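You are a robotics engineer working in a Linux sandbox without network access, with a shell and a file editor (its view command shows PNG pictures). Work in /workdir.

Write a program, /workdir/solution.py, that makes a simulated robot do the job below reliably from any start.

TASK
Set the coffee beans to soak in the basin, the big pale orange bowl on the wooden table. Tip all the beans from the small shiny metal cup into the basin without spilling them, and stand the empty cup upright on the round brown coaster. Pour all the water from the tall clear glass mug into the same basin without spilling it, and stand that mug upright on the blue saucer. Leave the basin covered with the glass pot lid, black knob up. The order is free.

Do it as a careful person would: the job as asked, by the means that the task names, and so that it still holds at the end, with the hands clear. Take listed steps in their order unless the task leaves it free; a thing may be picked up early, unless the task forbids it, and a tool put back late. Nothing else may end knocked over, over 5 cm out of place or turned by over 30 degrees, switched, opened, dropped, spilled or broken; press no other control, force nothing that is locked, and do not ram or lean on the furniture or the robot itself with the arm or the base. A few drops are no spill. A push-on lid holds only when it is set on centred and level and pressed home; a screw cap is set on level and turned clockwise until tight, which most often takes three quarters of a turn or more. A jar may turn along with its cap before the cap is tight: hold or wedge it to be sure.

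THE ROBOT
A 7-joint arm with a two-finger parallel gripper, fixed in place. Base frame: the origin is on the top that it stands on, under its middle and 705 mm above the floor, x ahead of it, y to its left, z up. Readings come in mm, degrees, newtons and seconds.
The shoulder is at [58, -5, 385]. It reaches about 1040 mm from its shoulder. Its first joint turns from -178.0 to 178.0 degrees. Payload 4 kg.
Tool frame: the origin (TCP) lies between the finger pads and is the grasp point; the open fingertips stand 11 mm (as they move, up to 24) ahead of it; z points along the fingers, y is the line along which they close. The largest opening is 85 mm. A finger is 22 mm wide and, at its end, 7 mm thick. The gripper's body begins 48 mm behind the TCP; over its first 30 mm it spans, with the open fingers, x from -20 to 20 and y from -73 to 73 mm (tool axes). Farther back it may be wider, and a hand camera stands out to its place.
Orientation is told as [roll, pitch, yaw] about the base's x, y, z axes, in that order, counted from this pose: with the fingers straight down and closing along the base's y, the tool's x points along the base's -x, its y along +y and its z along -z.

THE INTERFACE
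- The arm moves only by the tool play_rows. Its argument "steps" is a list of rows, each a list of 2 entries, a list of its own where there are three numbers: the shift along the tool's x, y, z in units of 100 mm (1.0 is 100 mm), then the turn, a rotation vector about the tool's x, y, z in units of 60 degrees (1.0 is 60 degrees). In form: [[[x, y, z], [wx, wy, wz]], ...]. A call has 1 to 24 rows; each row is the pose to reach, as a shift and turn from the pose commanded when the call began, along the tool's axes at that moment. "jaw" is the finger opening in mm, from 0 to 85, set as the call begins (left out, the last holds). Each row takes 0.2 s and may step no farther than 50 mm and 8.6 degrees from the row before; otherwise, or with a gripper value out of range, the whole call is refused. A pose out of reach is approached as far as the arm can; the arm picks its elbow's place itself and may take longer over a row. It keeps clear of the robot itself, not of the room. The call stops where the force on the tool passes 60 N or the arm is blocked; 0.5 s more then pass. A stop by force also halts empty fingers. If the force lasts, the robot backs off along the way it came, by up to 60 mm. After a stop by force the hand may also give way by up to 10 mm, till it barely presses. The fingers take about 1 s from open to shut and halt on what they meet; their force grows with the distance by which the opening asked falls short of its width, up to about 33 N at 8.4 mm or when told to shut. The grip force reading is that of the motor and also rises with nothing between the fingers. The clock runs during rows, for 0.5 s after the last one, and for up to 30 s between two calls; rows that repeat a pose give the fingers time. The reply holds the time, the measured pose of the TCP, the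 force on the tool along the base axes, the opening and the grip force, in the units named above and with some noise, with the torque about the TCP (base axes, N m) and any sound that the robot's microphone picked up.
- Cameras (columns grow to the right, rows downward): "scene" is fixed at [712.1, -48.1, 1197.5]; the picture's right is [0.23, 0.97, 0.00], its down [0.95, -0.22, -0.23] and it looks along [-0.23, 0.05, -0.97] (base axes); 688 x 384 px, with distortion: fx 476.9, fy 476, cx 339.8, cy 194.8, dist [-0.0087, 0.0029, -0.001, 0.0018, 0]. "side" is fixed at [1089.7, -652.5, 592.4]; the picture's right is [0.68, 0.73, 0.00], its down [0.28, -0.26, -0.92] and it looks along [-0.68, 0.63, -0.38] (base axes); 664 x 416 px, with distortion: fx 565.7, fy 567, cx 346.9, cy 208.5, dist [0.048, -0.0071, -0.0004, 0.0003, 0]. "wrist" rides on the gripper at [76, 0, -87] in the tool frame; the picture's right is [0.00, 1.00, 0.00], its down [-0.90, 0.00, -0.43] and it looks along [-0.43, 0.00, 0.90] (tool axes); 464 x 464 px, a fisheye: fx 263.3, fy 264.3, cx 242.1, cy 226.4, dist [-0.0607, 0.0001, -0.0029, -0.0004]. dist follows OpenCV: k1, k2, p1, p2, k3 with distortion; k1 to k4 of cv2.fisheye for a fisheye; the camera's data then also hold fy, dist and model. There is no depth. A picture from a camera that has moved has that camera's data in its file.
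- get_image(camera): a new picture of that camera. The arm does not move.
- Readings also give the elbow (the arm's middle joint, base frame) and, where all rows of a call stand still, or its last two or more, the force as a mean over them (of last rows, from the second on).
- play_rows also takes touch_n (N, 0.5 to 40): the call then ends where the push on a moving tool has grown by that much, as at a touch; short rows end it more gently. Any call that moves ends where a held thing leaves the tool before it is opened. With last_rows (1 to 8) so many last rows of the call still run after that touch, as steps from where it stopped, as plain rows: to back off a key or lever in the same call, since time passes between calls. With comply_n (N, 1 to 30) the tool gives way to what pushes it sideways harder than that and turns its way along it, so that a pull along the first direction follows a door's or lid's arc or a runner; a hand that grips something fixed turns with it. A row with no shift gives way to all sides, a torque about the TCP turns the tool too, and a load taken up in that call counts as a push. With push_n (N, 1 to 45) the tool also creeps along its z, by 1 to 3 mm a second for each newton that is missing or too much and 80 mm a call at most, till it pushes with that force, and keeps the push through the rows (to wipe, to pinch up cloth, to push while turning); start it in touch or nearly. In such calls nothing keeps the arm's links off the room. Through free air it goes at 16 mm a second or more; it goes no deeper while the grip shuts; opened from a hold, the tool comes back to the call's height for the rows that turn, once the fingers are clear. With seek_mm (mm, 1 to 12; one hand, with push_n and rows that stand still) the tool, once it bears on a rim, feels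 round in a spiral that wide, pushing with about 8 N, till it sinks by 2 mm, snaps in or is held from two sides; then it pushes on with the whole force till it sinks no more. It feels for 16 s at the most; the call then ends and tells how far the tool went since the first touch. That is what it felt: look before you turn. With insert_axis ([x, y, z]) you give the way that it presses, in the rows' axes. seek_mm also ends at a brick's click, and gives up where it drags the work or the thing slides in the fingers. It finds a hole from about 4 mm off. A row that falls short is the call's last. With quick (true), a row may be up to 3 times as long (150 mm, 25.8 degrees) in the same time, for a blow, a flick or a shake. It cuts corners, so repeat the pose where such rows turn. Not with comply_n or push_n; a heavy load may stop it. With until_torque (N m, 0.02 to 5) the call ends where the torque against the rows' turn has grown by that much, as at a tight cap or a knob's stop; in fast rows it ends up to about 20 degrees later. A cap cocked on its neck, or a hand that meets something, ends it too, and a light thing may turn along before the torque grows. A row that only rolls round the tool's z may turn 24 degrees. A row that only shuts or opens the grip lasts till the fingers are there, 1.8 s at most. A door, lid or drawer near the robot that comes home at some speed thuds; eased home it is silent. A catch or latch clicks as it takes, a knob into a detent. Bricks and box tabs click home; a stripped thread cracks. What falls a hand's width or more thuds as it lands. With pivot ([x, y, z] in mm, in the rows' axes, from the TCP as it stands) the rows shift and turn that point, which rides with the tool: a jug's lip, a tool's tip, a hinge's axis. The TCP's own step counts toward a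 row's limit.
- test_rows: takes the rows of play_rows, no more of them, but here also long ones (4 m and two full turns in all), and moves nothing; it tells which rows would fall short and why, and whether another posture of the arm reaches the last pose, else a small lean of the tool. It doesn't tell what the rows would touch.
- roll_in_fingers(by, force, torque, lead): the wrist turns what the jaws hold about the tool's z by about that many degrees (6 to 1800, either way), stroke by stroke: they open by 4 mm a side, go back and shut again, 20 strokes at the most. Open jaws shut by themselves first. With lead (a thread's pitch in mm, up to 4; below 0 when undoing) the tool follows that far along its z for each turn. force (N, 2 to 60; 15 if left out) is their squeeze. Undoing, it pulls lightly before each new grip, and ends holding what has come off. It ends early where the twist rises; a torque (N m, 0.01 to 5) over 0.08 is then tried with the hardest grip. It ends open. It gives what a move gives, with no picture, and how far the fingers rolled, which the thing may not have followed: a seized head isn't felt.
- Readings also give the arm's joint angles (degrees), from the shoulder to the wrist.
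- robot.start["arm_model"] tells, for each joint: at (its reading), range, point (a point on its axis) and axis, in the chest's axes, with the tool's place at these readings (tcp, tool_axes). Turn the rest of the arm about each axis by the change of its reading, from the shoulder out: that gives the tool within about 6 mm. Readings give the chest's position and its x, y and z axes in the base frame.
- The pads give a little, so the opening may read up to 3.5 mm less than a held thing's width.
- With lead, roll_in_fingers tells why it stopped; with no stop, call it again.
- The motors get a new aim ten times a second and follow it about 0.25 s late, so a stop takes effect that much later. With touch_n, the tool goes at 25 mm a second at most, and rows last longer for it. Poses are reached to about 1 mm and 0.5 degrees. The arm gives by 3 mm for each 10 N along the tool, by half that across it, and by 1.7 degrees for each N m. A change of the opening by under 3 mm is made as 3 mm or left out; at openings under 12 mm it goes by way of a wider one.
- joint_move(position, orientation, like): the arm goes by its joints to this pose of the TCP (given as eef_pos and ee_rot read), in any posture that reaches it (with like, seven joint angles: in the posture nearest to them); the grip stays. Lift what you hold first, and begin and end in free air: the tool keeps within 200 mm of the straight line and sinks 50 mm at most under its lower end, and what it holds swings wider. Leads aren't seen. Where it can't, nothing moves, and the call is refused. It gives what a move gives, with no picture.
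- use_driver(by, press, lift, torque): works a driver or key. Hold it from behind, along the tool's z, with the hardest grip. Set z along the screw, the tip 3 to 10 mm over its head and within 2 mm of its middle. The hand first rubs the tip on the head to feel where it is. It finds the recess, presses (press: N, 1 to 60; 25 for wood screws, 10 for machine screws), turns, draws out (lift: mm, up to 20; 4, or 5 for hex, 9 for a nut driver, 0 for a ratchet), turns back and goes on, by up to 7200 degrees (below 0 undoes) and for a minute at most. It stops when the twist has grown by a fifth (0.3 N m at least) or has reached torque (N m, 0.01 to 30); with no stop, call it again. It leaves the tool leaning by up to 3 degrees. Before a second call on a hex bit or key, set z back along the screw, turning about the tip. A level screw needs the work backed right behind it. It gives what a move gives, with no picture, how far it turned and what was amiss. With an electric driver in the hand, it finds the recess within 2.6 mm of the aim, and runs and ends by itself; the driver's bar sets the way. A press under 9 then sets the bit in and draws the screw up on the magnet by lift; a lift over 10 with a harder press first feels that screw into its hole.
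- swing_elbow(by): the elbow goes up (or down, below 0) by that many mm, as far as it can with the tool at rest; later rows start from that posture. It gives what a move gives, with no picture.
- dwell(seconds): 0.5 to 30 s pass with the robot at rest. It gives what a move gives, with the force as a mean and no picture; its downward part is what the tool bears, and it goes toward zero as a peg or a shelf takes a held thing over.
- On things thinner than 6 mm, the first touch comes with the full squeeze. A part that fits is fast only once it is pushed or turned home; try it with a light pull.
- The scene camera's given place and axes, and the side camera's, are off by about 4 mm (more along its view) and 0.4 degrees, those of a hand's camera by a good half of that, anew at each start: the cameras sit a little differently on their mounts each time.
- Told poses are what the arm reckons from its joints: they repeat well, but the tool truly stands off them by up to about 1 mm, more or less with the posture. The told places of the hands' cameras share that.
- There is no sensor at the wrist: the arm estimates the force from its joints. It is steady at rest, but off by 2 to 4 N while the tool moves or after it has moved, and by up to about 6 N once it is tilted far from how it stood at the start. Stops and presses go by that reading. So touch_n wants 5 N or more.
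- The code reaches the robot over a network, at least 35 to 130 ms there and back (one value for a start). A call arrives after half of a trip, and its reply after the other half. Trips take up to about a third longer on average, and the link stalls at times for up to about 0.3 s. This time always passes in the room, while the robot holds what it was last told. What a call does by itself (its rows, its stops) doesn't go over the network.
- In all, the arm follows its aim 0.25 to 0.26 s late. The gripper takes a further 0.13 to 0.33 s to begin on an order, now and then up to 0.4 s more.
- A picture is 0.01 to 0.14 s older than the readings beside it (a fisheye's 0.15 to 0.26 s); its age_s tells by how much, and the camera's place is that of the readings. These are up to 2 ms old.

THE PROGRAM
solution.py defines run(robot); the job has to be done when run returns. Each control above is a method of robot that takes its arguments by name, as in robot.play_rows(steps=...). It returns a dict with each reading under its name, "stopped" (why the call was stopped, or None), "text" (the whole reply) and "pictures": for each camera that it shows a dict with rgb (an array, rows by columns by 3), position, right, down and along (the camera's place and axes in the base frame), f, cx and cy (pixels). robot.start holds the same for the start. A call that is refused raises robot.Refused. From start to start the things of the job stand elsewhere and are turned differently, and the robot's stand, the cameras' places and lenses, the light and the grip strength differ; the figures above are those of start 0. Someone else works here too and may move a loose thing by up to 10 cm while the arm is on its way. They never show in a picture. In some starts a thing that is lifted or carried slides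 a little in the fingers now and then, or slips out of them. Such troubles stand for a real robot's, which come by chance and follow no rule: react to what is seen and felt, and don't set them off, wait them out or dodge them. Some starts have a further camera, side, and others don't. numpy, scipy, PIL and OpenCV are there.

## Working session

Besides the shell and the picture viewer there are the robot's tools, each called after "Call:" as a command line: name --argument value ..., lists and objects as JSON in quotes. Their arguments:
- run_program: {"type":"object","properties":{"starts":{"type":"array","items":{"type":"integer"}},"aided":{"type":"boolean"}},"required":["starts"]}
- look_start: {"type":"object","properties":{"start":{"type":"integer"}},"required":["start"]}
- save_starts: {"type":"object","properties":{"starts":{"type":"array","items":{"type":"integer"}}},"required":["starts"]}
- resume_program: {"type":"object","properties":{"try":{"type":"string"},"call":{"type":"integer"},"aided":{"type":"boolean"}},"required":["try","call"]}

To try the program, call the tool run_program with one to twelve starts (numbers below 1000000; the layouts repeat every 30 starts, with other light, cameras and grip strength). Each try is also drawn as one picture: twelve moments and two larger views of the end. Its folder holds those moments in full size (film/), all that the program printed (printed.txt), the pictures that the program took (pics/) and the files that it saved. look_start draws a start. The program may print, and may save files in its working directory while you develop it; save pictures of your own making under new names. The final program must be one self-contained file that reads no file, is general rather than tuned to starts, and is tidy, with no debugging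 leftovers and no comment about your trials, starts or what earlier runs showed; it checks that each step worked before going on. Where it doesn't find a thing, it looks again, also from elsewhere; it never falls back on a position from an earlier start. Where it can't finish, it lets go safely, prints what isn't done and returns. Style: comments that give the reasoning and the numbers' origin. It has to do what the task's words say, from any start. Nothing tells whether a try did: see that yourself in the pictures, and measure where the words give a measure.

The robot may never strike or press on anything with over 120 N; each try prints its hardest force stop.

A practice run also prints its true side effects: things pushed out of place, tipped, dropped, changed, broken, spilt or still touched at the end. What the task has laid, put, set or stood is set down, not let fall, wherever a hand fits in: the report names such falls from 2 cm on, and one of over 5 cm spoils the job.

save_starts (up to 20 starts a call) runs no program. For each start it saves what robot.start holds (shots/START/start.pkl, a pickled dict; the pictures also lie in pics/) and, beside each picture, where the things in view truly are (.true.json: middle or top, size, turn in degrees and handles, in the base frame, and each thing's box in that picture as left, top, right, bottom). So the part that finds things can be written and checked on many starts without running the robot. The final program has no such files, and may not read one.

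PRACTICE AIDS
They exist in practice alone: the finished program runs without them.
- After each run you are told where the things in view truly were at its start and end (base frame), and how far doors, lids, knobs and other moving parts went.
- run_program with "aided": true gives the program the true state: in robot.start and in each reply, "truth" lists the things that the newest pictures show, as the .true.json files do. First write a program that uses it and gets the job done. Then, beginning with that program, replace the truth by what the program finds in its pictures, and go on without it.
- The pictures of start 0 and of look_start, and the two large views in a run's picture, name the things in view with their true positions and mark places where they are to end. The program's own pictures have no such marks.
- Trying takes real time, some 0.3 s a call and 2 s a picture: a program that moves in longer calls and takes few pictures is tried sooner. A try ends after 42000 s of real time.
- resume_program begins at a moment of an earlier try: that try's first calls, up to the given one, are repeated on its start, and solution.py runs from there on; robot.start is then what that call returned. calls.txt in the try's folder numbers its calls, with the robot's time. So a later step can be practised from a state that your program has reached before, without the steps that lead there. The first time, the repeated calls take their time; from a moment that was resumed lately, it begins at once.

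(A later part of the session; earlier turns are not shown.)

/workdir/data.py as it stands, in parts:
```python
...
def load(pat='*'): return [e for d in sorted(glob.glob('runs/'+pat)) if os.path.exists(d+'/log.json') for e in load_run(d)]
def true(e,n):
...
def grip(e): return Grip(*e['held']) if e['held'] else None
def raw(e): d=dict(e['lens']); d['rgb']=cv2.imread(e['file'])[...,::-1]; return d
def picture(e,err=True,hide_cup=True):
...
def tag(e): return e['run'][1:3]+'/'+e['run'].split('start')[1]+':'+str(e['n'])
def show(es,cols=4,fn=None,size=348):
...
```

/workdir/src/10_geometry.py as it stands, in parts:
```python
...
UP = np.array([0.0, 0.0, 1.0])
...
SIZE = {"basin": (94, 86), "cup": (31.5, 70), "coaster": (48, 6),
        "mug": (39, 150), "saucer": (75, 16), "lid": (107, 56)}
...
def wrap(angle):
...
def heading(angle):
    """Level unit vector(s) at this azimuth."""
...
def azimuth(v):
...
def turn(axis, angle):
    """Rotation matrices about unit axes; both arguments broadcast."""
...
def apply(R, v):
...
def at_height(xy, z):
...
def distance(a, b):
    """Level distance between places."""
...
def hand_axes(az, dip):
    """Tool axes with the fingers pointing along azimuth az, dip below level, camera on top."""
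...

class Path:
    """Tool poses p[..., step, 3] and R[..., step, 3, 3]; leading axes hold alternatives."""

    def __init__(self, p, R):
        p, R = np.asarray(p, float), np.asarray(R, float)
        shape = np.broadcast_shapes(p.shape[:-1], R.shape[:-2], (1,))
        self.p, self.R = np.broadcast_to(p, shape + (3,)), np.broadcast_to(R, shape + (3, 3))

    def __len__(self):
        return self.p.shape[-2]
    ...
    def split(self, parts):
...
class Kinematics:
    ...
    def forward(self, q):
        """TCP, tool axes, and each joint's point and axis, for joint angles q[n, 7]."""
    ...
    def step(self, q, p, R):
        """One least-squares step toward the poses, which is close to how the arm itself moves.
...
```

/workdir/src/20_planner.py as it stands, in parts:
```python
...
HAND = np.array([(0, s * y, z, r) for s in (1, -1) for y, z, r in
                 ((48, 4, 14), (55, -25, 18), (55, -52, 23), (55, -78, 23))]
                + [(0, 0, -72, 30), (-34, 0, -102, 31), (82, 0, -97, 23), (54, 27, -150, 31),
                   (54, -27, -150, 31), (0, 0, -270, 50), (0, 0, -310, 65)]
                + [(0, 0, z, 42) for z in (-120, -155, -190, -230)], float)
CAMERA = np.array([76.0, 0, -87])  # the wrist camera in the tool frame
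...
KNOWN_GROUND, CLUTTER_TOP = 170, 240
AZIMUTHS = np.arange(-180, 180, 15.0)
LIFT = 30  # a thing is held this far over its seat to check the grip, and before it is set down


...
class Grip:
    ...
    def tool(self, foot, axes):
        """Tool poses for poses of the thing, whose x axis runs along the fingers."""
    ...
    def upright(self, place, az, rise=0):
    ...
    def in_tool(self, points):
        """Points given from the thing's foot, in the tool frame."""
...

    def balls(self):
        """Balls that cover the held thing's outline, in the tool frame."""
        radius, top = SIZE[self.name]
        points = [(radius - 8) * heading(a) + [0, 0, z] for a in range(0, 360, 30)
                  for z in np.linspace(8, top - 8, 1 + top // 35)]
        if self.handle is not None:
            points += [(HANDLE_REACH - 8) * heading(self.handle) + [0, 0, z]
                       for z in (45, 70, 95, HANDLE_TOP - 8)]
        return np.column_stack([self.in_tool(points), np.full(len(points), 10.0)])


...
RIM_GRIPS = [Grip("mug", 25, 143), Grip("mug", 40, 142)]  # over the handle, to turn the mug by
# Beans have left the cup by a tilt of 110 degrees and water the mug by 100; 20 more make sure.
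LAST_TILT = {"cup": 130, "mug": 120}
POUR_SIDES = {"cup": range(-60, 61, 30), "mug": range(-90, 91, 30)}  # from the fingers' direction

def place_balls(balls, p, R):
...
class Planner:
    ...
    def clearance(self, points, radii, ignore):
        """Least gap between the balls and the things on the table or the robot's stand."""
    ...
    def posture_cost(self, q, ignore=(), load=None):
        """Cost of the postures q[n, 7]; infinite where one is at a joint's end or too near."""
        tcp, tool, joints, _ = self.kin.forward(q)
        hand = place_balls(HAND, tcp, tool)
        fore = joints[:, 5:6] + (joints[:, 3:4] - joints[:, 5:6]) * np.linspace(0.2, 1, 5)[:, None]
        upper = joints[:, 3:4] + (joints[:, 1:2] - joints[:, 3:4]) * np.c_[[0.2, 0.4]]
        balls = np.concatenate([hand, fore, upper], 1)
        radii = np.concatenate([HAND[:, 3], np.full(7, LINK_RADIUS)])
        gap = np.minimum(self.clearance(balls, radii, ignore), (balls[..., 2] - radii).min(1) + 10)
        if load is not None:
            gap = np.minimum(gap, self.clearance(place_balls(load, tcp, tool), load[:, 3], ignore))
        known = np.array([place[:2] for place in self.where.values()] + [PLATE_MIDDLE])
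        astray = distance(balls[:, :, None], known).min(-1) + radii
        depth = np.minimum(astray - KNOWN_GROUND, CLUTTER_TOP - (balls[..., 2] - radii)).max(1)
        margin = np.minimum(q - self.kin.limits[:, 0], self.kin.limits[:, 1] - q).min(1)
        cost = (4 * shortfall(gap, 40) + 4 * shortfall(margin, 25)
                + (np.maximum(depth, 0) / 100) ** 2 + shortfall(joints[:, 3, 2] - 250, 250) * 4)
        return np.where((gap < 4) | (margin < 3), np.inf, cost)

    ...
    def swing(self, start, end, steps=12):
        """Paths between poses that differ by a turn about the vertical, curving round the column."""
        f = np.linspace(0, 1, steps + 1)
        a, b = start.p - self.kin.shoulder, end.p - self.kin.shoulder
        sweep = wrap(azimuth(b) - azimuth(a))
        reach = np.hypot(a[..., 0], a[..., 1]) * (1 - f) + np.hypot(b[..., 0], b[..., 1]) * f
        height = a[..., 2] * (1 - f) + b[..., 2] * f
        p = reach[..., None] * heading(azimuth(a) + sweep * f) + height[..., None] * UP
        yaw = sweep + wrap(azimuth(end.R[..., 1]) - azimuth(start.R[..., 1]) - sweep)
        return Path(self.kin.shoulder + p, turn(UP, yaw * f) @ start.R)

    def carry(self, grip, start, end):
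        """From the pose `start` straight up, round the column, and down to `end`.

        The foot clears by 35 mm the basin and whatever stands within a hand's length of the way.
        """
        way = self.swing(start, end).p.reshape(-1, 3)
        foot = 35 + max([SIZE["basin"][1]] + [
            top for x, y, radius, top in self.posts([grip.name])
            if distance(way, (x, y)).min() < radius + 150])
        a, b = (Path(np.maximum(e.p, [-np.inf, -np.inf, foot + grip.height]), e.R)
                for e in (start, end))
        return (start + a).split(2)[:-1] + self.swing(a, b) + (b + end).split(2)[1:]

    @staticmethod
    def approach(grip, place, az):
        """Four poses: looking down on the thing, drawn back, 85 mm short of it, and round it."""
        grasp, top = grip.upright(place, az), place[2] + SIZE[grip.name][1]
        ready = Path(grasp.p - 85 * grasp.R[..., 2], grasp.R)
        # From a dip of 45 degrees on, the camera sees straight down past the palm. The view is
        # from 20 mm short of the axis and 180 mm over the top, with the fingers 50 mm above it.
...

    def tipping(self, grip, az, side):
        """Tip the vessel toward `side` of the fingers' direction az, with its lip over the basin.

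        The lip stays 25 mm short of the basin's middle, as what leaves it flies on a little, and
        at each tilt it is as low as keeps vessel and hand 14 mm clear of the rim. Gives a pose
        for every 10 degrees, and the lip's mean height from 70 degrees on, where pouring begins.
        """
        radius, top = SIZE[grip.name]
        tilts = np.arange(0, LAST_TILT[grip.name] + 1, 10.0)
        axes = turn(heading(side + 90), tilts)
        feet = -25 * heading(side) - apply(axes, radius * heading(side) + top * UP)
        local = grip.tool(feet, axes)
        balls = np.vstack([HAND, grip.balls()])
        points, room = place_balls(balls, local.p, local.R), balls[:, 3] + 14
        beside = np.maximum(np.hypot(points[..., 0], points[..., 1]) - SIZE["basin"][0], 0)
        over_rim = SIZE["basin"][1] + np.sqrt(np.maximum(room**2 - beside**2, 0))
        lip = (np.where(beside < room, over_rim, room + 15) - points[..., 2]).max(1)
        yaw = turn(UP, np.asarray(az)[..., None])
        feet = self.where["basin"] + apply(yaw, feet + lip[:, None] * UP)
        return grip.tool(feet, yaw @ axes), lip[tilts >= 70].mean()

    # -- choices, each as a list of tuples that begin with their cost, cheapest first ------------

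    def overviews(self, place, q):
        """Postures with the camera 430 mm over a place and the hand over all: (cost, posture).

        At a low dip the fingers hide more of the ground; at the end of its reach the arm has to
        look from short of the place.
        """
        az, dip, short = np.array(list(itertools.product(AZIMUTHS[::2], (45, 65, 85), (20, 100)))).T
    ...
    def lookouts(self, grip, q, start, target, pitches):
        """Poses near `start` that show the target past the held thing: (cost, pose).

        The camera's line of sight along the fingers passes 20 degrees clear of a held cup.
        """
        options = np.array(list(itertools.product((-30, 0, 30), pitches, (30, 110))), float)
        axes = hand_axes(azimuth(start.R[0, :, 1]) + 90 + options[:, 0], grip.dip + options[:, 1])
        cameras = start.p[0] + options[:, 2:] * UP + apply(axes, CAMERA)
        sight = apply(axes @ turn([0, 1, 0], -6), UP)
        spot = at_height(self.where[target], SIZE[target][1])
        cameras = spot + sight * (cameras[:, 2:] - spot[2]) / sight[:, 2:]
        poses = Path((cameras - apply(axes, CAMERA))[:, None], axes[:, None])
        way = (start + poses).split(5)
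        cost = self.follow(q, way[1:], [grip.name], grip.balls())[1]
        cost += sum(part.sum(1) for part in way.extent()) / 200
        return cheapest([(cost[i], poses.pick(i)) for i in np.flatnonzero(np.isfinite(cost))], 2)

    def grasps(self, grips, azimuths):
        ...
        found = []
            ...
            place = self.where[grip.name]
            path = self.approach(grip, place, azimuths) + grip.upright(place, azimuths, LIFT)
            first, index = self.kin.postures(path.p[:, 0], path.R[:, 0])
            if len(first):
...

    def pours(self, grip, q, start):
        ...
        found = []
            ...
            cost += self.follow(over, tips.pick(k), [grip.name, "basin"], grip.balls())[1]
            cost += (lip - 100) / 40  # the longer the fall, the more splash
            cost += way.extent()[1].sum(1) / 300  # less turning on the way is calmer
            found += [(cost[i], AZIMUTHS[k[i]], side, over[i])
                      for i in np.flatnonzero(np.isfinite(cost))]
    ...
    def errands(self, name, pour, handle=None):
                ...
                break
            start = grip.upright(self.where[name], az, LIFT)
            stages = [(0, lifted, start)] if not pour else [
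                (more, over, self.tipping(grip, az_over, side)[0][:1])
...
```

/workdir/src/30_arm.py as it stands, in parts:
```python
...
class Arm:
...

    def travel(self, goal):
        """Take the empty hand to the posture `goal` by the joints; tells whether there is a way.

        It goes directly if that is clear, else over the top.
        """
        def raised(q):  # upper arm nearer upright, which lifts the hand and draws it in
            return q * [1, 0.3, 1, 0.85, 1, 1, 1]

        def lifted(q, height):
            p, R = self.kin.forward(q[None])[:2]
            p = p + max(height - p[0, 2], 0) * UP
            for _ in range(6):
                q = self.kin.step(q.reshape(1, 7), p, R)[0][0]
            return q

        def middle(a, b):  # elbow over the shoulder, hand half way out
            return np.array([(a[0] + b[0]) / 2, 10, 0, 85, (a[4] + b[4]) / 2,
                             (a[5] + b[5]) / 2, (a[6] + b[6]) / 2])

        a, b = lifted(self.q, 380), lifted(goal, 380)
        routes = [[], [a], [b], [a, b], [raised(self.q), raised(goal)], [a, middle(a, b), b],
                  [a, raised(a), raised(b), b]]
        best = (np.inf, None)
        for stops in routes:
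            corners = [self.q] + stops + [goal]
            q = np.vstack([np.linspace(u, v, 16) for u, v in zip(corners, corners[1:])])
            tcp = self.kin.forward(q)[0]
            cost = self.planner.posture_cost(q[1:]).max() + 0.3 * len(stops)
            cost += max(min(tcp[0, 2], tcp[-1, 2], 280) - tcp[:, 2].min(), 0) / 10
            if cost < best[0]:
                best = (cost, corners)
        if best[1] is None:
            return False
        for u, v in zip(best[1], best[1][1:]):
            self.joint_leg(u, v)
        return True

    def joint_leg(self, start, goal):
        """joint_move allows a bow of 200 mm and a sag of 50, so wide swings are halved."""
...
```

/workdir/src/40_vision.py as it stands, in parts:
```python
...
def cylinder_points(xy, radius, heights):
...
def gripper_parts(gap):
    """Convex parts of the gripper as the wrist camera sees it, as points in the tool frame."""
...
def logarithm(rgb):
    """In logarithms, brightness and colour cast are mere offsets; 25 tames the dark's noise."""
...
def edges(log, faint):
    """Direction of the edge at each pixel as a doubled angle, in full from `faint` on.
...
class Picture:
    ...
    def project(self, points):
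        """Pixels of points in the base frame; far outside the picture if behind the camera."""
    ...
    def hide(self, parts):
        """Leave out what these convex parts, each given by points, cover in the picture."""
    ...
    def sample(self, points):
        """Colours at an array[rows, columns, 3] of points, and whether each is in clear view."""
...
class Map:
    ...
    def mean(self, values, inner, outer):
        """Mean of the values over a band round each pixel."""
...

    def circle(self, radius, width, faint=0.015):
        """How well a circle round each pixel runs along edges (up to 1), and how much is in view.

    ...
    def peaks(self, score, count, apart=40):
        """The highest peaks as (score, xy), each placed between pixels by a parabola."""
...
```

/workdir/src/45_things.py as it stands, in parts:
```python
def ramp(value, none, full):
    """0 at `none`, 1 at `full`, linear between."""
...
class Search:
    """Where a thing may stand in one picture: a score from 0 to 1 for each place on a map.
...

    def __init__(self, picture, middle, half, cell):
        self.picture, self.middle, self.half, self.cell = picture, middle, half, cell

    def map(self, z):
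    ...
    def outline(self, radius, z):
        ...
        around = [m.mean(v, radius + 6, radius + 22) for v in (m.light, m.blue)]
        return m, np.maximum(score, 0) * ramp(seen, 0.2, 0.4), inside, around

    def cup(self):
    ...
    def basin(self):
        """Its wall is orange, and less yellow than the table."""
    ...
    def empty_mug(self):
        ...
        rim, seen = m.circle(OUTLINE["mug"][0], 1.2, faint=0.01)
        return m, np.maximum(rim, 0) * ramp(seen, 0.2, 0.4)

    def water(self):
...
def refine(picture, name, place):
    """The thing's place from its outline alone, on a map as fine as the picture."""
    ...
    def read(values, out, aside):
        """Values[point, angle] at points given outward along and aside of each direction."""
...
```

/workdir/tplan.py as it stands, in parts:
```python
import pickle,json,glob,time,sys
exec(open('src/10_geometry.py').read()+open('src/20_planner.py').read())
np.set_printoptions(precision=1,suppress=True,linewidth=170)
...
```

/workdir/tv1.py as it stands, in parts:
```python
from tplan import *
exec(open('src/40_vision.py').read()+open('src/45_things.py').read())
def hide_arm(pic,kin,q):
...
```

View /workdir/v/t.png

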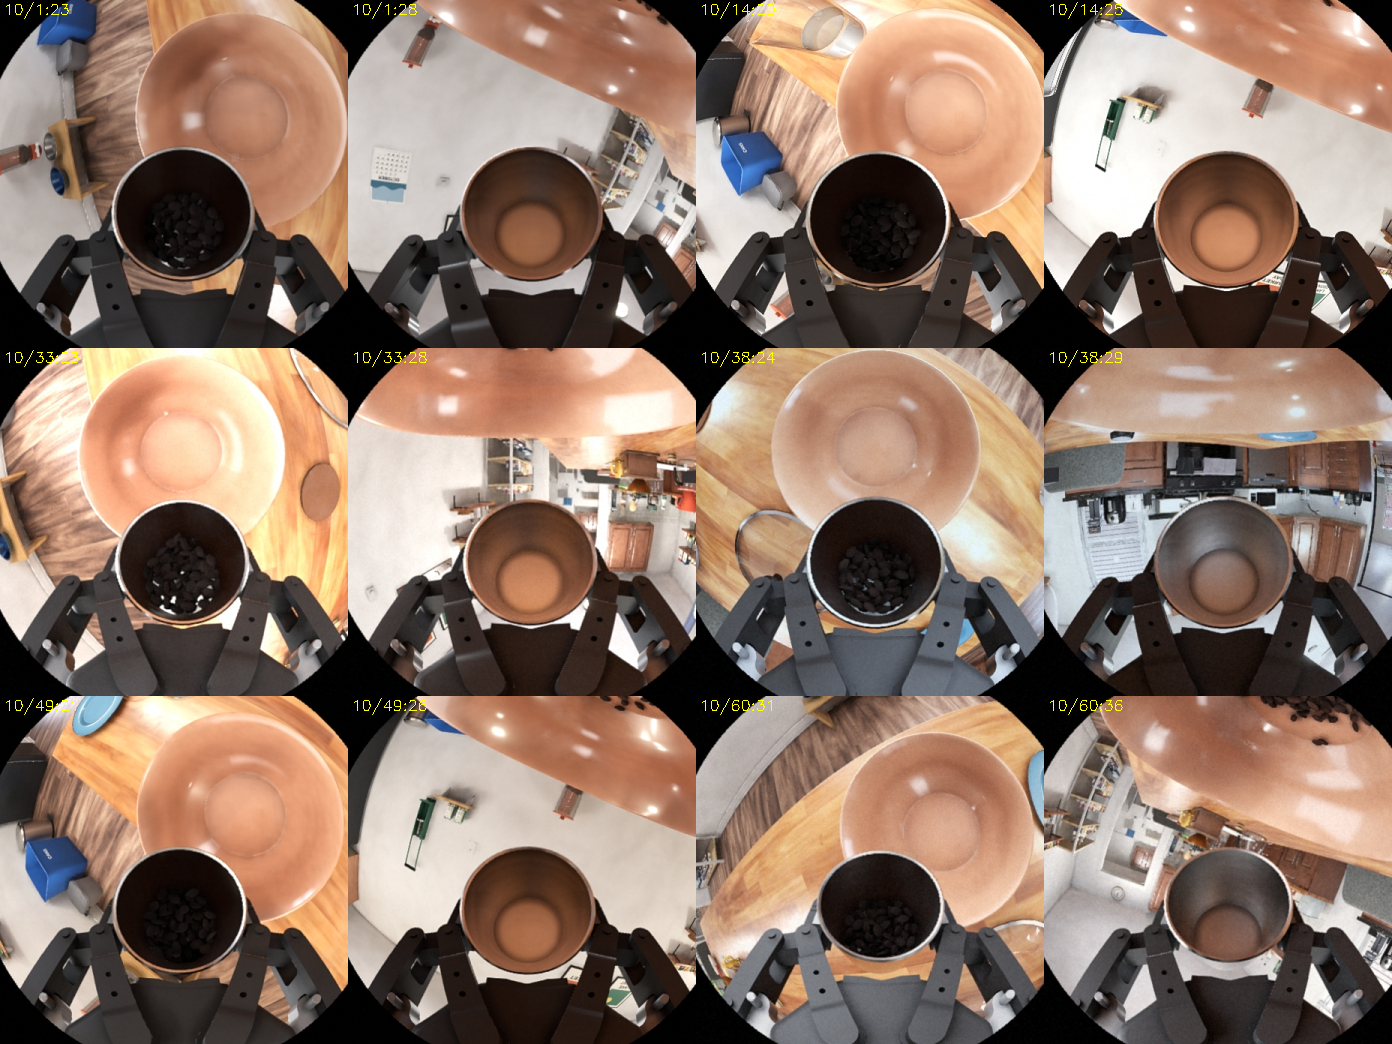

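```bash
cd /workdir && cp -r src old/src_v2 && python3 - <<'E'
import re
def sub(f,a,b):
    s=open(f).read(); assert s.count(a)==1,(f,a,s.count(a)); open(f,'w').write(s.replace(a,b))
G='src/10_geometry.py'; P='src/20_planner.py'; A='src/30_arm.py'; V='src/40_vision.py'; T='src/45_things.py'
sub(G,'''class Path:
''','''def bearing(R):
    """The azimuth of hand_axes, read from the line along which the fingers close."""
    return azimuth(R[..., 1]) + 90


class Path:
''')
sub(P,'''AZIMUTHS = np.arange(-180, 180, 15.0)
LIFT = 30  # a thing is held this far over its seat to check the grip, and before it is set down
''','''CEILING = 1000  # the scene camera hangs over the table from about 1100 up
AZIMUTHS = np.arange(-180, 180, 15.0)
LIFT = 30  # a thing is held this far over its seat to check the grip, and before it is set down
LIFTING_REACH = 840  # at about 880 the arm's weight and the full mug's take all the shoulder's torque
''')
sub(P,'''    def balls(self):
''','''    def after_slide(self, shift, swivel):
        """The grip once the rim has shifted (tool frame) and the thing has swivelled in the pads."""
        top, dip = SIZE[self.name][1], self.dip + swivel
        x, _, z = hand_axes(0, dip) @ (self.in_tool(top * UP) + shift)
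        return replace(self, dip=dip, ahead=-x, height=top - z)

    def balls(self):
''')
sub(P,'''# Beans have left the cup by a tilt of 110 degrees and water the mug by 100; 20 more make sure.
LAST_TILT = {"cup": 130, "mug": 120}
''','''# Nothing leaves either vessel before a tilt of 60 degrees. Beans have left the cup by 110 degrees
# and water the mug by 100; 20 more make sure.
WARY_TILTS = np.arange(0, 51, 10.0)
EMPTY_TILT = {"cup": 110, "mug": 100}
''')
sub(P,'''        gap = np.minimum(self.clearance(balls, radii, ignore), (balls[..., 2] - radii).min(1) + 10)
''','''        gap = np.minimum(self.clearance(balls, radii, ignore), (balls[..., 2] - radii).min(1) + 10)
        gap = np.minimum(gap, CEILING - (balls[..., 2] + radii).max(1))
''')
sub(P,'''        yaw = sweep + wrap(azimuth(end.R[..., 1]) - azimuth(start.R[..., 1]) - sweep)
''','''        yaw = sweep + wrap(bearing(end.R) - bearing(start.R) - sweep)
''')
sub(P,'''        """From the pose `start` straight up, round the column, and down to `end`.
''','''        """From the pose `start` straight up, where the thing is upright, round, and down to `end`.
''')
sub(P,'''        a, b = (Path(np.maximum(e.p, [-np.inf, -np.inf, foot + grip.height]), e.R)
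                for e in (start, end))
        return (start + a).split(2)[:-1] + self.swing(a, b) + (b + end).split(2)[1:]
''','''        a, b = (Path(np.maximum(e.p, [-np.inf, -np.inf, foot + grip.height]),
                     hand_axes(bearing(e.R), grip.dip)) for e in (start, end))
        return (start + a).split(2)[:-1] + self.swing(a, b) + (b + end).split(2)[1:]

    def lift(self, grip, place, az):
        """Two poses: just off the table and drawn in to where the arm can raise it, and lifted."""
        inward = at_height(self.kin.shoulder - place, 0)
        near = place + inward * max(1 - LIFTING_REACH / np.linalg.norm(inward), 0)
        return grip.upright(near, az, 4) + grip.upright(near, az, LIFT)
''')
s=open(P).read(); a=s.index('    def tipping(self'); b=s.index('    # -- choices')
s=s[:a]+'''    def tipping(self, grip, az, side):
        """Tip the vessel toward `side` of the fingers' direction az, with its lip over the basin.

        The lip stays 25 mm short of the basin's middle, as what leaves it flies on a little. Over
        the WARY_TILTS, while the basin is yet to be seen, all stays 20 mm higher than its rim.
        From there on, the lip is as low as keeps vessel and hand 14 mm clear of the rim. Gives a
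        pose for every 10 degrees, and the lip's mean height from 70 on, where pouring begins.
        """
        radius, top = SIZE[grip.name]
        tilts = np.r_[WARY_TILTS, np.arange(WARY_TILTS[-1], EMPTY_TILT[grip.name] + 21, 10.0)]
        axes = turn(heading(side + 90), tilts)
        feet = -25 * heading(side) - apply(axes, radius * heading(side) + top * UP)
        local = grip.tool(feet, axes)
        balls = np.vstack([HAND, grip.balls()])
        points, room = place_balls(balls, local.p, local.R), balls[:, 3] + 14
        beside = np.maximum(np.hypot(points[..., 0], points[..., 1]) - SIZE["basin"][0], 0)
        over_rim = SIZE["basin"][1] + np.sqrt(np.maximum(room**2 - beside**2, 0))
        least = np.where(beside < room, over_rim, room + 15)
        least[:len(WARY_TILTS)] = SIZE["basin"][1] + room + 6
        lip = (least - points[..., 2]).max(1)
        yaw = turn(UP, np.asarray(az)[..., None])
        feet = self.where["basin"] + apply(yaw, feet + lip[:, None] * UP)
        return grip.tool(feet, yaw @ axes), lip[tilts >= 70].mean()

'''+s[b:]
open(P,'w').write(s)
sub(P,'''        axes = hand_axes(azimuth(start.R[0, :, 1]) + 90 + options[:, 0], grip.dip + options[:, 1])
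''','''        axes = hand_axes(bearing(start.R[0]) + options[:, 0], grip.dip + options[:, 1])
''')
sub(P,'''            path = self.approach(grip, place, azimuths) + grip.upright(place, azimuths, LIFT)
''','''            path = self.approach(grip, place, azimuths) + self.lift(grip, place, azimuths)
''')
sub(P,'''            cost += (lip - 100) / 40  # the longer the fall, the more splash
''','''            cost += (lip - 100) / 40  # the longer the fall, the more splash
            cost += max(abs(side) - 60, 0) / 30  # tipped sideways, the camera looks past the basin
''')
sub(P,'''            start = grip.upright(self.where[name], az, LIFT)
''','''            start = self.lift(grip, self.where[name], az)[-1:]
''')
# travel
s=open(A).read(); a=s.index('    def travel(self'); b=s.index('    def joint_leg')
s=s[:a]+'''    def travel(self, goal):
        """Take the empty hand to the posture `goal` by the joints; tells whether there is a way.

        The routes weighed rise at either end or not, and pass half way with the shoulder and the
        elbow as they come or set to hold the hand higher.
        """
        def lifted(q):
            p, R = self.kin.forward(q[None])[:2]
            p = p + max(380 - p[0, 2], 0) * UP
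            for _ in range(6):
                q = self.kin.step(q.reshape(1, 7), p, R)[0][0]
            return q

        routes = []
        for a, b in itertools.product((self.q, lifted(self.q)), (goal, lifted(goal))):
            half = (a + b) / 2
            middles = [half - [0, back, 0, bend, 0, 0, 0]
                       for back in (12, 25, 40) for bend in (-25, 0, 25)]
            middles += [np.r_[half[0], 10, 0, 85, half[4:]]]
            routes += [[self.q, a, *middle, b, goal] for middle in [[]] + [[m] for m in middles]]

        def cost(corners):
            legs = [(u, v) for u, v in zip(corners, corners[1:]) if np.abs(v - u).max() > 1]
            q = np.vstack([goal] + [np.linspace(u, v, 16)[1:] for u, v in legs])
            heights = self.kin.forward(q)[0][:, 2]
            sag = max(min(self.p[2], heights[0], 280) - heights.min(), 0)
            return (self.planner.posture_cost(q).max() + sag / 10
                    + sum(0.2 + np.abs(v - u).max() / 200 for u, v in legs))

        costs = [cost(route) for route in routes]
        if not np.isfinite(min(costs)):
            return False
        route = routes[int(np.argmin(costs))]
        for u, v in zip(route, route[1:]):
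            self.joint_leg(u, v)
        return True

'''+s[b:]
open(A,'w').write(s)
sub(V,'''    def circle(self, radius, width, faint=0.015):
''','''    def circle(self, radius, width, faint=0.015):
''')
sub(T,'''    def __init__(self, picture, middle, half, cell):
        self.picture, self.middle, self.half, self.cell = picture, middle, half, cell
''','''    def __init__(self, picture, middle, half, whole=False):
        self.picture, self.middle, self.half = picture, middle, half
        self.cell = 2 if picture.fisheye else 3  # about a pixel
        # Short arcs fit by chance somewhere on a whole table, so there most of a circle must show.
        self.in_view = (0.3, 0.85) if whole else (0.2, 0.4)
''')
sub(T,'''        return m, np.maximum(score, 0) * ramp(seen, 0.2, 0.4), inside, around
''','''        return m, np.maximum(score, 0) * ramp(seen, *self.in_view), inside, around
''')
sub(T,'''        return m, np.maximum(rim, 0) * ramp(seen, 0.2, 0.4)
''','''        return m, np.maximum(rim, 0) * ramp(seen, *self.in_view)
''')
open(T,'a').write('''

# The circles (radius, weight) of a vessel's rim from close by. No edge runs just beside the mug's
# rim, which tells it from the streaks in the glass.
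RIM = {"cup": ((29.7, 0.5), (31.7, 0.5)), "mug": ((36, 0.5), (39, 0.5), (32, -0.35), (43, -0.35))}


def fit_rim(picture, hand, grip, aside):
    """Where a held vessel's rim is, against where the grip has it: tool x, y, z and the swivel.

    The pads leave it free to slide in their plane and to swivel about the line between them.
    That is searched on a coarse grid, `aside` mm to either side, and then twice more finely.
    """
    nominal = np.r_[grip.in_tool(SIZE[grip.name][1] * UP), grip.dip]
    field, best = np.dstack(edges(logarithm(picture.rgb), 0.012)), nominal[None]
    for spans, steps, blur, keep in (((27, aside, 16, 21), (1.5, 2, 2, 3), 2.5, 8),
                                     ((1.5, 1.5, 1.5, 2.4), (0.75, 1.5, 0.75, 1.2), 1.2, 3),
                                     ((0.8, 0.6, 0.8, 1), (0.4, 0.6, 0.4, 0.5), 1, 1)):
        smooth = cv2.GaussianBlur(field, (0, 0), blur)
        grid = itertools.product(*(np.arange(-a, a + b / 2, b) for a, b in zip(spans, steps)))
        poses = (best[:, None] + np.array(list(grid))).reshape(-1, 4)
        axes = hand_axes(0, poses[:, 3])
        seen = ramp(((CAMERA - poses[:, :3]) * axes[:, 2]).sum(1), 5, 20)  # edge on, any line fits
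        score = np.zeros(len(poses))
        for part in np.array_split(np.arange(len(poses)), 1 + len(poses) // 10000):
            for radius, weight in RIM[grip.name]:
                ring = poses[part, None, :3] + radius * heading(np.arange(0, 360, 4)) @ axes[part]
                uv = picture.project(hand.p[0] + ring @ hand.R[0].T)
                along = np.roll(uv, -1, 1) - np.roll(uv, 1, 1)
                normal = 2 * np.arctan2(along[..., 0], -along[..., 1])
                cosine, sine = np.moveaxis(cv2.remap(smooth, uv, None, cv2.INTER_LINEAR), -1, 0)
                score[part] += weight * np.average(cosine * np.cos(normal) + sine * np.sin(normal),
                                                   1, np.linalg.norm(along, axis=-1))
        best = poses[np.argsort(-score * seen)[:keep]]
    return best[0] - nominal


def beans_left(picture, hand, grip):
    """Whether the held cup has something black in it; bare, it is nearly as light as the room."""
    mouth = [cylinder_points((0, 0), radius, [SIZE["cup"][1]]) for radius in range(2, 26, 2)]
    inside = logarithm(picture.sample(hand.p[0] + grip.in_tool(mouth) @ hand.R[0].T)[0]).mean(-1)
    return (inside < np.median(logarithm(picture.rgb)) - 1.1).mean() > 0.03
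''')
E
cat > t10.py <<'E'
from data import *
D=load('010*'); first={}
for e in D:
    if e['cam']=='wrist' and e['held'] and e['held'][0] in RIM and e['held'][2]<100:
        g=grip(e); pic=picture(e,err=e['who'][0]!='calibrate'); hand=Path(e['p'],e['R']); t0=time.time()
        r=fit_rim(pic,hand,g,8 if e['who'][0]=='calibrate' else 2); x=''
        if g.name=='cup':
            mouth = [cylinder_points((0, 0), radius, [SIZE["cup"][1]]) for radius in range(2, 26, 2)]
            inside = logarithm(pic.sample(hand.p[0] + g.in_tool(mouth) @ hand.R[0].T)[0]).mean(-1)-np.median(logarithm(pic.rgb))
            x='beans %s min %.2f p3 %.2f'%(beans_left(pic,hand,g),inside.min(),np.percentile(inside,3))
        print(tag(e),g.name,e['who'][0][:5],e['who'][1][:10],r,'err %.1f'%e['err'],x,'%.1fs'%(time.time()-t0))
E
OMP_NUM_THREADS=1 python3 t10.py
```

```text
10/1:15 cup calib grasp [ 3.4  0.  -3.6  1.6] err 0.0 beans True min -1.49 p3 -1.48 1.5s
10/1:17 cup wrist check_grip [ 3.   0.6 -3.5  1.9] err -0.7 beans True min -1.50 p3 -1.47 0.5s
10/1:20 cup wrist check_grip [ 3.   0.9 -4.1  0.2] err -0.7 beans True min -1.35 p3 -1.32 0.5s
10/1:21 cup wrist locate_pas [ 2.6  0.6 -4.4  1.7] err -0.7 beans True min -1.42 p3 -1.40 0.5s
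10/1:23 cup wrist pour [ 1.5  0.  -3.6  0.2] err -0.7 beans True min -1.57 p3 -1.48 0.5s
10/1:28 cup wrist check_grip [-0.4  0.6 -2.   1.6] err -0.7 beans False min -0.94 p3 -0.87 0.5s
10/1:30 cup wrist check_grip [ 2.6  0.6 -4.9  4. ] err -0.7 beans False min -0.39 p3 -0.32 0.5s
10/1:33 cup wrist check_grip [ 3.4  0.5 -4.4  0.4] err -0.7 beans False min -0.33 p3 -0.22 0.5s
10/1:34 cup wrist locate_pas [ 3.4  0.5 -4.4  1.2] err -0.7 beans False min -0.34 p3 -0.21 0.4s
10/1:36 cup wrist locate_pas [ 3.   1.1 -5.5 -2.9] err -0.7 beans False min -0.30 p3 -0.23 0.5s
10/1:135 mug wrist check_grip [ 2.6  0.6 -4.1  2.4] err -0.7  0.9s
10/1:136 mug wrist locate_pas [ 3.   0.5 -4.4  2. ] err -0.7  0.9s
10/1:138 mug wrist pour [ -3.    0.6 -11.2  12.5] err -0.7  0.9s
10/1:142 mug wrist check_grip [ -4.5   0.6 -10.5  12.2] err -0.7  0.9s
10/1:144 mug wrist check_grip [ -1.5   0.5 -11.2  13.4] err -0.7  1.0s
10/1:147 mug wrist check_grip [ -0.4   0.5 -10.5  10. ] err -0.7  1.0s
10/1:148 mug wrist locate_pas [ 0.4  0.5 -9.7  9.2] err -0.7  0.9s
10/14:12 cup calib grasp [ 3.   0.6 -5.2 -0.6] err 0.0 beans True min -1.62 p3 -1.58 1.3s
10/14:14 cup wrist check_grip [ 2.2  0.  -5.2  2.5] err 0.7 beans True min -1.63 p3 -1.59 0.5s
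10/14:17 cup wrist check_grip [ 1.9 -0.9 -5.2  2.8] err 0.7 beans True min -1.70 p3 -1.67 0.5s
10/14:18 cup wrist locate_pas [ 1.9 -0.9 -5.2  2.8] err 0.7 beans True min -1.63 p3 -1.59 0.5s
10/14:20 cup wrist pour [ 1.1 -1.1 -6.4  3.4] err 0.7 beans True min -1.81 p3 -1.77 0.5s
10/14:25 cup wrist check_grip [-3.8 -1.4 -8.4 22.9] err 0.7 beans False min -0.99 p3 -0.91 0.5s
10/14:27 cup wrist check_grip [ 1.5 -0.6 -6.   5.3] err 0.7 beans False min -0.57 p3 -0.45 0.5s
10/14:30 cup wrist check_grip [ 2.6 -0.6 -6.   2.8] err 0.7 beans False min -0.39 p3 -0.33 0.5s
10/14:31 cup wrist locate_pas [ 3.  -0.6 -6.   1.8] err 0.7 beans False min -0.39 p3 -0.33 0.5s
10/14:33 cup wrist locate_pas [ 1.5  0.  -7.2  4.3] err 0.7 beans False min -0.36 p3 -0.24 0.5s
10/14:64 mug wrist check_grip [ 3.   0.  -5.9  2. ] err 0.7  0.9s
10/14:67 mug wrist check_grip [ 3.   0.5 -6.   2.3] err 0.7  0.9s
10/14:68 mug wrist locate_pas [ 3.4  0.5 -6.   2.5] err 0.7  0.9s
10/14:70 mug wrist pour [ 1.1  0.  -6.1  2.4] err 0.7  0.9s
10/14:74 mug wrist check_grip [ 0.  -0.6 -5.1  2.5] err 0.7  0.9s
10/14:76 mug wrist check_grip [ 3.  -0.5 -6.   2.5] err 0.7  0.8s
10/14:79 mug wrist check_grip [ 3.7  0.6 -4.4  2.8] err 0.7  0.9s
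10/14:80 mug wrist locate_pas [ 4.1  0.  -4.8  1.3] err 0.7  0.9s
10/33:15 cup calib grasp [-1.1  0.6  1.5 -0.2] err 0.0 beans True min -1.72 p3 -1.66 1.3s
10/33:17 cup wrist check_grip [-1.5  0.   2.   0.7] err 0.6 beans True min -1.69 p3 -1.63 0.5s
10/33:20 cup wrist check_grip [-1.1  0.   1.9  0. ] err 0.6 beans True min -1.77 p3 -1.70 0.5s
10/33:21 cup wrist locate_pas [-1.1  0.   1.7 -0.2] err 0.6 beans True min -1.76 p3 -1.70 0.5s
10/33:23 cup wrist pour [-2.6  0.6  1.2  2.2] err 0.6 beans True min -1.84 p3 -1.62 0.5s
10/33:28 cup wrist check_grip [-4.1  0.   1.6  1.8] err 0.6 beans False min -0.81 p3 -0.72 0.5s
10/33:30 cup wrist check_grip [-1.9  0.6  0.4  4.1] err 0.6 beans False min -0.43 p3 -0.32 0.5s
10/33:33 cup wrist check_grip [-1.9  0.6  1.7  4.6] err 0.6 beans False min -0.37 p3 -0.22 0.5s
10/33:34 cup wrist locate_pas [-2.2  1.1  1.2  4. ] err 0.6 beans False min -0.36 p3 -0.23 0.5s
10/33:36 cup wrist locate_pas [-1.9  0.   0.3  1.3] err 0.6 beans False min -0.44 p3 -0.35 0.5s
10/33:55 mug wrist check_grip [1.9 0.6 0.4 0.6] err 0.6  0.9s
10/33:58 mug wrist check_grip [1.9 1.1 1.2 0.7] err 0.6  0.9s
10/33:59 mug wrist locate_pas [1.9 1.1 1.2 0.5] err 0.6  0.9s
10/33:61 mug wrist pour [0.3 0.  1.5 0.2] err 0.6  0.9s
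10/33:65 mug wrist check_grip [-0.8 -0.5  2.   1.8] err 0.6  1.0s
10/33:67 mug wrist check_grip [1.8 1.1 2.3 1.2] err 0.6  1.0s
10/33:70 mug wrist check_grip [1.5 0.  3.1 2.9] err 0.6  1.0s
10/33:71 mug wrist locate_pas [1.9 0.6 1.7 1.8] err 0.6  0.9s
10/38:16 cup calib grasp [ 1.5 -1.4 -1.6  0.7] err 0.0 beans True min -1.63 p3 -1.59 1.3s
10/38:18 cup wrist check_grip [ 1.9  0.  -2.  -0.2] err -1.5 beans True min -1.67 p3 -1.65 0.5s
10/38:21 cup wrist check_grip [ 0.8  0.  -2.   6.4] err -1.5 beans True min -1.81 p3 -1.74 0.5s
10/38:22 cup wrist locate_pas [ 1.1  0.  -1.6  5. ] err -1.5 beans True min -1.84 p3 -1.76 0.5s
10/38:24 cup wrist pour [-0.4  0.  -2.   2.2] err -1.5 beans True min -1.79 p3 -1.66 0.5s
10/38:29 cup wrist check_grip [-0.8  0.  -1.6  1. ] err -1.5 beans False min -0.52 p3 -0.39 0.5s
10/38:31 cup wrist check_grip [ 0.8  0.  -2.   5.5] err -1.5 beans False min -0.37 p3 -0.29 0.5s
10/38:34 cup wrist check_grip [ 2.6  0.  -2.  -1. ] err -1.5 beans False min -0.31 p3 -0.19 0.5s
10/38:35 cup wrist locate_pas [ 2.6  0.  -2.  -1.1] err -1.5 beans False min -0.30 p3 -0.18 0.5s
10/38:37 cup wrist locate_pas [ 1.5  0.  -2.8  2.4] err -1.5 beans False min -0.51 p3 -0.45 0.5s
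10/38:57 mug wrist check_grip [0.4 0.  0.4 1.8] err -1.5  1.0s
10/38:60 mug wrist check_grip [-0.8  1.5  2.4  3.5] err -1.5  1.0s
10/38:61 mug wrist locate_pas [-0.8  0.9  2.1  3.1] err -1.5  0.9s
10/38:63 mug wrist pour [-0.4  0.6 -0.9  2.9] err -1.5  1.0s
10/38:67 mug wrist check_grip [-1.5  0.6 -1.1  2.5] err -1.5  1.0s
10/38:69 mug wrist check_grip [-0.4  1.1  0.1  3.5] err -1.5  1.0s
10/38:72 mug wrist check_grip [ 0.   0.5 -0.4  2.8] err -1.5  0.9s
10/38:73 mug wrist locate_pas [ 0.   0.5 -0.5  2.9] err -1.5  1.0s
10/49:13 cup calib grasp [ 0.4 -0.6  0.8 -1. ] err 0.0 beans True min -1.54 p3 -1.50 1.3s
10/49:15 cup wrist check_grip [ 0.   0.   0.8 -1.2] err -0.5 beans True min -1.54 p3 -1.52 0.5s
10/49:18 cup wrist check_grip [-0.4  0.   0.4  3.5] err -0.5 beans True min -1.63 p3 -1.60 0.5s
10/49:19 cup wrist locate_pas [-0.4  0.6  0.4  2.4] err -0.5 beans True min -1.63 p3 -1.61 0.5s
10/49:21 cup wrist pour [-0.8 -0.5  0.4 -0.4] err -0.5 beans True min -1.69 p3 -1.64 0.5s
10/49:26 cup wrist check_grip [-6.  -1.1 -2.4 24.4] err -0.5 beans False min -0.97 p3 -0.85 0.5s
10/49:28 cup wrist check_grip [0.  0.  0.  4.3] err -0.5 beans False min -0.52 p3 -0.38 0.5s
10/49:31 cup wrist check_grip [ 0.4  0.  -0.4  0.7] err -0.5 beans False min -0.40 p3 -0.33 0.5s
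10/49:32 cup wrist locate_pas [ 0.4  0.  -0.4  0.7] err -0.5 beans False min -0.39 p3 -0.33 0.5s
10/49:34 cup wrist locate_pas [-1.4 -0.6 -1.1  2. ] err -0.5 beans False min -0.41 p3 -0.27 0.5s
10/49:62 mug wrist check_grip [ 1.1 -2.  -0.4 -0.5] err -0.5  1.0s
10/49:65 mug wrist check_grip [2.2 0.  0.8 1.2] err -0.5  1.0s
10/49:66 mug wrist locate_pas [2.2 0.  0.9 1.3] err -0.5  1.0s
10/49:68 mug wrist pour [ 1.5 -1.5  0.5  1.3] err -0.5  1.0s
10/49:73 mug wrist check_grip [-0.8 -2.6  1.2  1.7] err -0.5  0.9s
10/49:75 mug wrist check_grip [ 2.2 -1.5  1.6  1.9] err -0.5  1.0s
10/49:78 mug wrist check_grip [ 1.9 -0.6 -0.4 -0.5] err -0.5  1.0s
10/49:79 mug wrist locate_pas [1.1 0.5 0.8 0.7] err -0.5  1.0s
10/60:23 cup calib grasp [-3.4  1.4  4.8  0.8] err 0.0 beans True min -1.81 p3 -1.68 1.3s
10/60:25 cup wrist check_grip [-4.1  0.   5.2  2.8] err 1.6 beans True min -1.84 p3 -1.71 0.6s
10/60:28 cup wrist check_grip [-4.5  0.   5.5  2. ] err 1.6 beans True min -1.89 p3 -1.78 0.5s
10/60:29 cup wrist locate_pas [-4.1  0.   5.5  1.6] err 1.6 beans True min -1.81 p3 -1.71 0.5s
10/60:31 cup wrist pour [-4.1 -0.5  3.2  1.1] err 1.6 beans True min -1.79 p3 -1.60 0.5s
10/60:36 cup wrist check_grip [-5.6 -1.4  2.5  5.2] err 1.6 beans False min -0.88 p3 -0.66 0.5s
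10/60:38 cup wrist check_grip [-1.1  0.6  1.6  6.1] err 1.6 beans False min -0.55 p3 -0.43 0.5s
10/60:41 cup wrist check_grip [ 3.   0.6 -5.5  6.6] err 1.6 beans False min -0.29 p3 -0.23 0.5s
10/60:42 cup wrist locate_pas [ 2.6  0.6 -5.2  7.7] err 1.6 beans False min -0.30 p3 -0.23 0.5s
10/60:44 cup wrist locate_pas [ 2.2  0.6 -6.7  4.8] err 1.6 beans False min -0.59 p3 -0.46 0.5s
10/60:62 mug wrist check_grip [-0.8 -1.5  4.8  0.7] err 1.6  1.0s
10/60:65 mug wrist check_grip [0.  0.5 8.8 0. ] err 1.6  1.0s
10/60:66 mug wrist locate_pas [-0.4  0.5  9.2  0.5] err 1.6  1.0s
10/60:68 mug wrist pour [-0.8 -2.   5.2  0. ] err 1.6  1.0s
10/60:72 mug wrist check_grip [-2.2 -2.   5.5  0.5] err 1.6  0.9s
10/60:74 mug wrist check_grip [ 0.   0.   8.5 -0.7] err 1.6  0.9s
10/60:77 mug wrist check_grip [-0.8 -0.5  6.1  1.3] err 1.6  0.9s
10/60:78 mug wrist locate_pas [-0.8 -0.5  6.1  1.3] err 1.6  0.9s
```

```bash
cd /workdir && python3 - <<'E'
def sub(f,a,b):
    s=open(f).read(); assert s.count(a)==1,(f,a,s.count(a)); open(f,'w').write(s.replace(a,b))
T='src/45_things.py'
sub(T,'''        best = poses[np.argsort(-score * seen)[:keep]]
''','''        score = score * seen - 0.002 * np.abs(poses[:, 3] - grip.dip)  # a close call goes to no swivel
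        best = poses[np.argsort(-score)[:keep]]
''')
E
cat > t11.py <<'E'
from data import *
D=load('010*'); cal={}
def pic3(e,d):
    pic=Picture(raw(e),-e['R']@d); parts=gripper_parts(e['gap']); g=grip(e)
    if g and g.name=='cup': parts.append(g.in_tool(cylinder_points((0,0),35,(0,72))))
    pic.hide(e['p']+part@e['R'].T for part in parts); return pic
for e in D:
    if e['who'][0]=='calibrate': cal[e['run']]=fit_rim(picture(e,False),Path(e['p'],e['R']),grip(e),8)[:3]
pickle.dump(cal,open('v/cal.pkl','wb'))
if __name__=='__main__':
  res={}
  for e in D:
    if e['cam']!='wrist': continue
    g=grip(e); w=e['who'][1]; c=cal[e['run']]
    if g and w=='check_grip' and g.name=='cup':
        r=fit_rim(pic3(e,c),Path(e['p'],e['R']),g,2)
        if abs(r[3])>6: print(tag(e),r)
    names=[]
    if w=='pour': names=['basin']
    if w=='locate_past_load' and g.name=='lid': names=['basin']
    if w=='locate_past_load' and g.name=='cup' and 'cup' in e['emptied'] and distance(e['p'],true(e,'coaster'))>60: names=['coaster']
    if w in('grasp','inspect','on_target') and not g: names=[n for n in('cup','mug','lid') if distance(pic3(e,c).position,true(e,n))<60]
    for n in names:
        t=true(e,n); out=[]
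        for d in (c*[0,1,0],c):
            pic=pic3(e,d); S=Search(pic,t,30); m,sc=getattr(S,'empty_'+n if n in e['emptied'] else n)(); s,xy=m.peaks(sc,1)[0]
            out+=[s,*(refine(pic,n,at_height(xy,t[2]))-t)[:2]]
        res.setdefault((n,w),[]).append(out)
  for k,v in res.items():
    v=np.array(v); print(k,len(v),'score',np.median(v[:,0]).round(2),np.median(v[:,3]).round(2),'err y-only',np.percentile(np.hypot(v[:,1],v[:,2]),[50,100]),'3d',np.percentile(np.hypot(v[:,4],v[:,5]),[50,100]))
E
OMP_NUM_THREADS=1 python3 t11.py
```

```text
('mug', 'inspect') 11 score 0.36 0.36 err y-only [12.6 15.2] 3d [12.9 14.7]
('cup', 'grasp') 6 score 0.98 0.98 err y-only [2.3 4.9] 3d [2.3 4.8]
('basin', 'pour') 12 score 0.0 0.0 err y-only [38.3 45.5] 3d [38.4 45.8]
('coaster', 'locate_past_load') 5 score 0.0 0.0 err y-only [39.8 45.9] 3d [38.7 45.1]
('cup', 'on_target') 6 score 0.86 0.88 err y-only [2.3 4.2] 3d [2.8 4.3]
('mug', 'grasp') 14 score 0.37 0.38 err y-only [11.7 19.6] 3d [11.5 20.4]
('mug', 'on_target') 6 score 0.3 0.31 err y-only [13.  18.1] 3d [13.3 18.1]
('lid', 'grasp') 22 score 0.0 0.0 err y-only [1.6 3.9] 3d [1.4 3.1]
('basin', 'locate_past_load') 5 score 0.0 0.0 err y-only [39.2 39.9] 3d [38.8 39.7]
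('lid', 'on_target') 5 score 0.0 0.0 err y-only [0.7 3.2] 3d [1.9 2.7]
('lid', 'inspect') 1 score 0.0 0.0 err y-only [4.6 4.6] 3d [4.1 4.1]
```

```bash
cd /workdir && sed -i 's/S=Search(pic,t,30); m,sc=getattr(S,.empty_.+n if n in e\[.emptied.\] else n)(); s,xy=m.peaks(sc,1)\[0\]/S=Search(pic,t,40+SIZE[n][0]); m,sc=getattr(S,"empty_"+n if n in e["emptied"] else n)(); s,xy=m.peaks(np.where(distance(m.xy,t)<15,sc,0),1)[0]/' t11.py && OMP_NUM_THREADS=1 python3 t11.py
```

```text
('mug', 'inspect') 11 score 0.87 0.86 err y-only [1.9 4.5] 3d [2.1 4. ]
('cup', 'grasp') 6 score 0.98 0.98 err y-only [2.3 4.8] 3d [2.3 4.8]
('basin', 'pour') 12 score 0.79 0.78 err y-only [5.1 7.6] 3d [2.3 7.3]
('coaster', 'locate_past_load') 5 score 0.87 0.86 err y-only [5.4 7.7] 3d [2.7 4.5]
('cup', 'on_target') 6 score 0.93 0.94 err y-only [2.3 4.2] 3d [2.8 4.3]
('mug', 'grasp') 14 score 0.88 0.85 err y-only [1.7 4.3] 3d [3.2 4.4]
('mug', 'on_target') 6 score 0.91 0.9 err y-only [1.4 5. ] 3d [1.6 5.7]
('lid', 'grasp') 22 score 0.91 0.91 err y-only [1.6 3.9] 3d [1.4 3.1]
('basin', 'locate_past_load') 5 score 0.69 0.77 err y-only [4.  5.9] 3d [2.8 3.3]
('lid', 'on_target') 5 score 0.92 0.91 err y-only [0.5 3.6] 3d [2.6 2.7]
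('lid', 'inspect') 1 score 0.89 0.89 err y-only [4.7 4.7] 3d [4.1 4.1]
```

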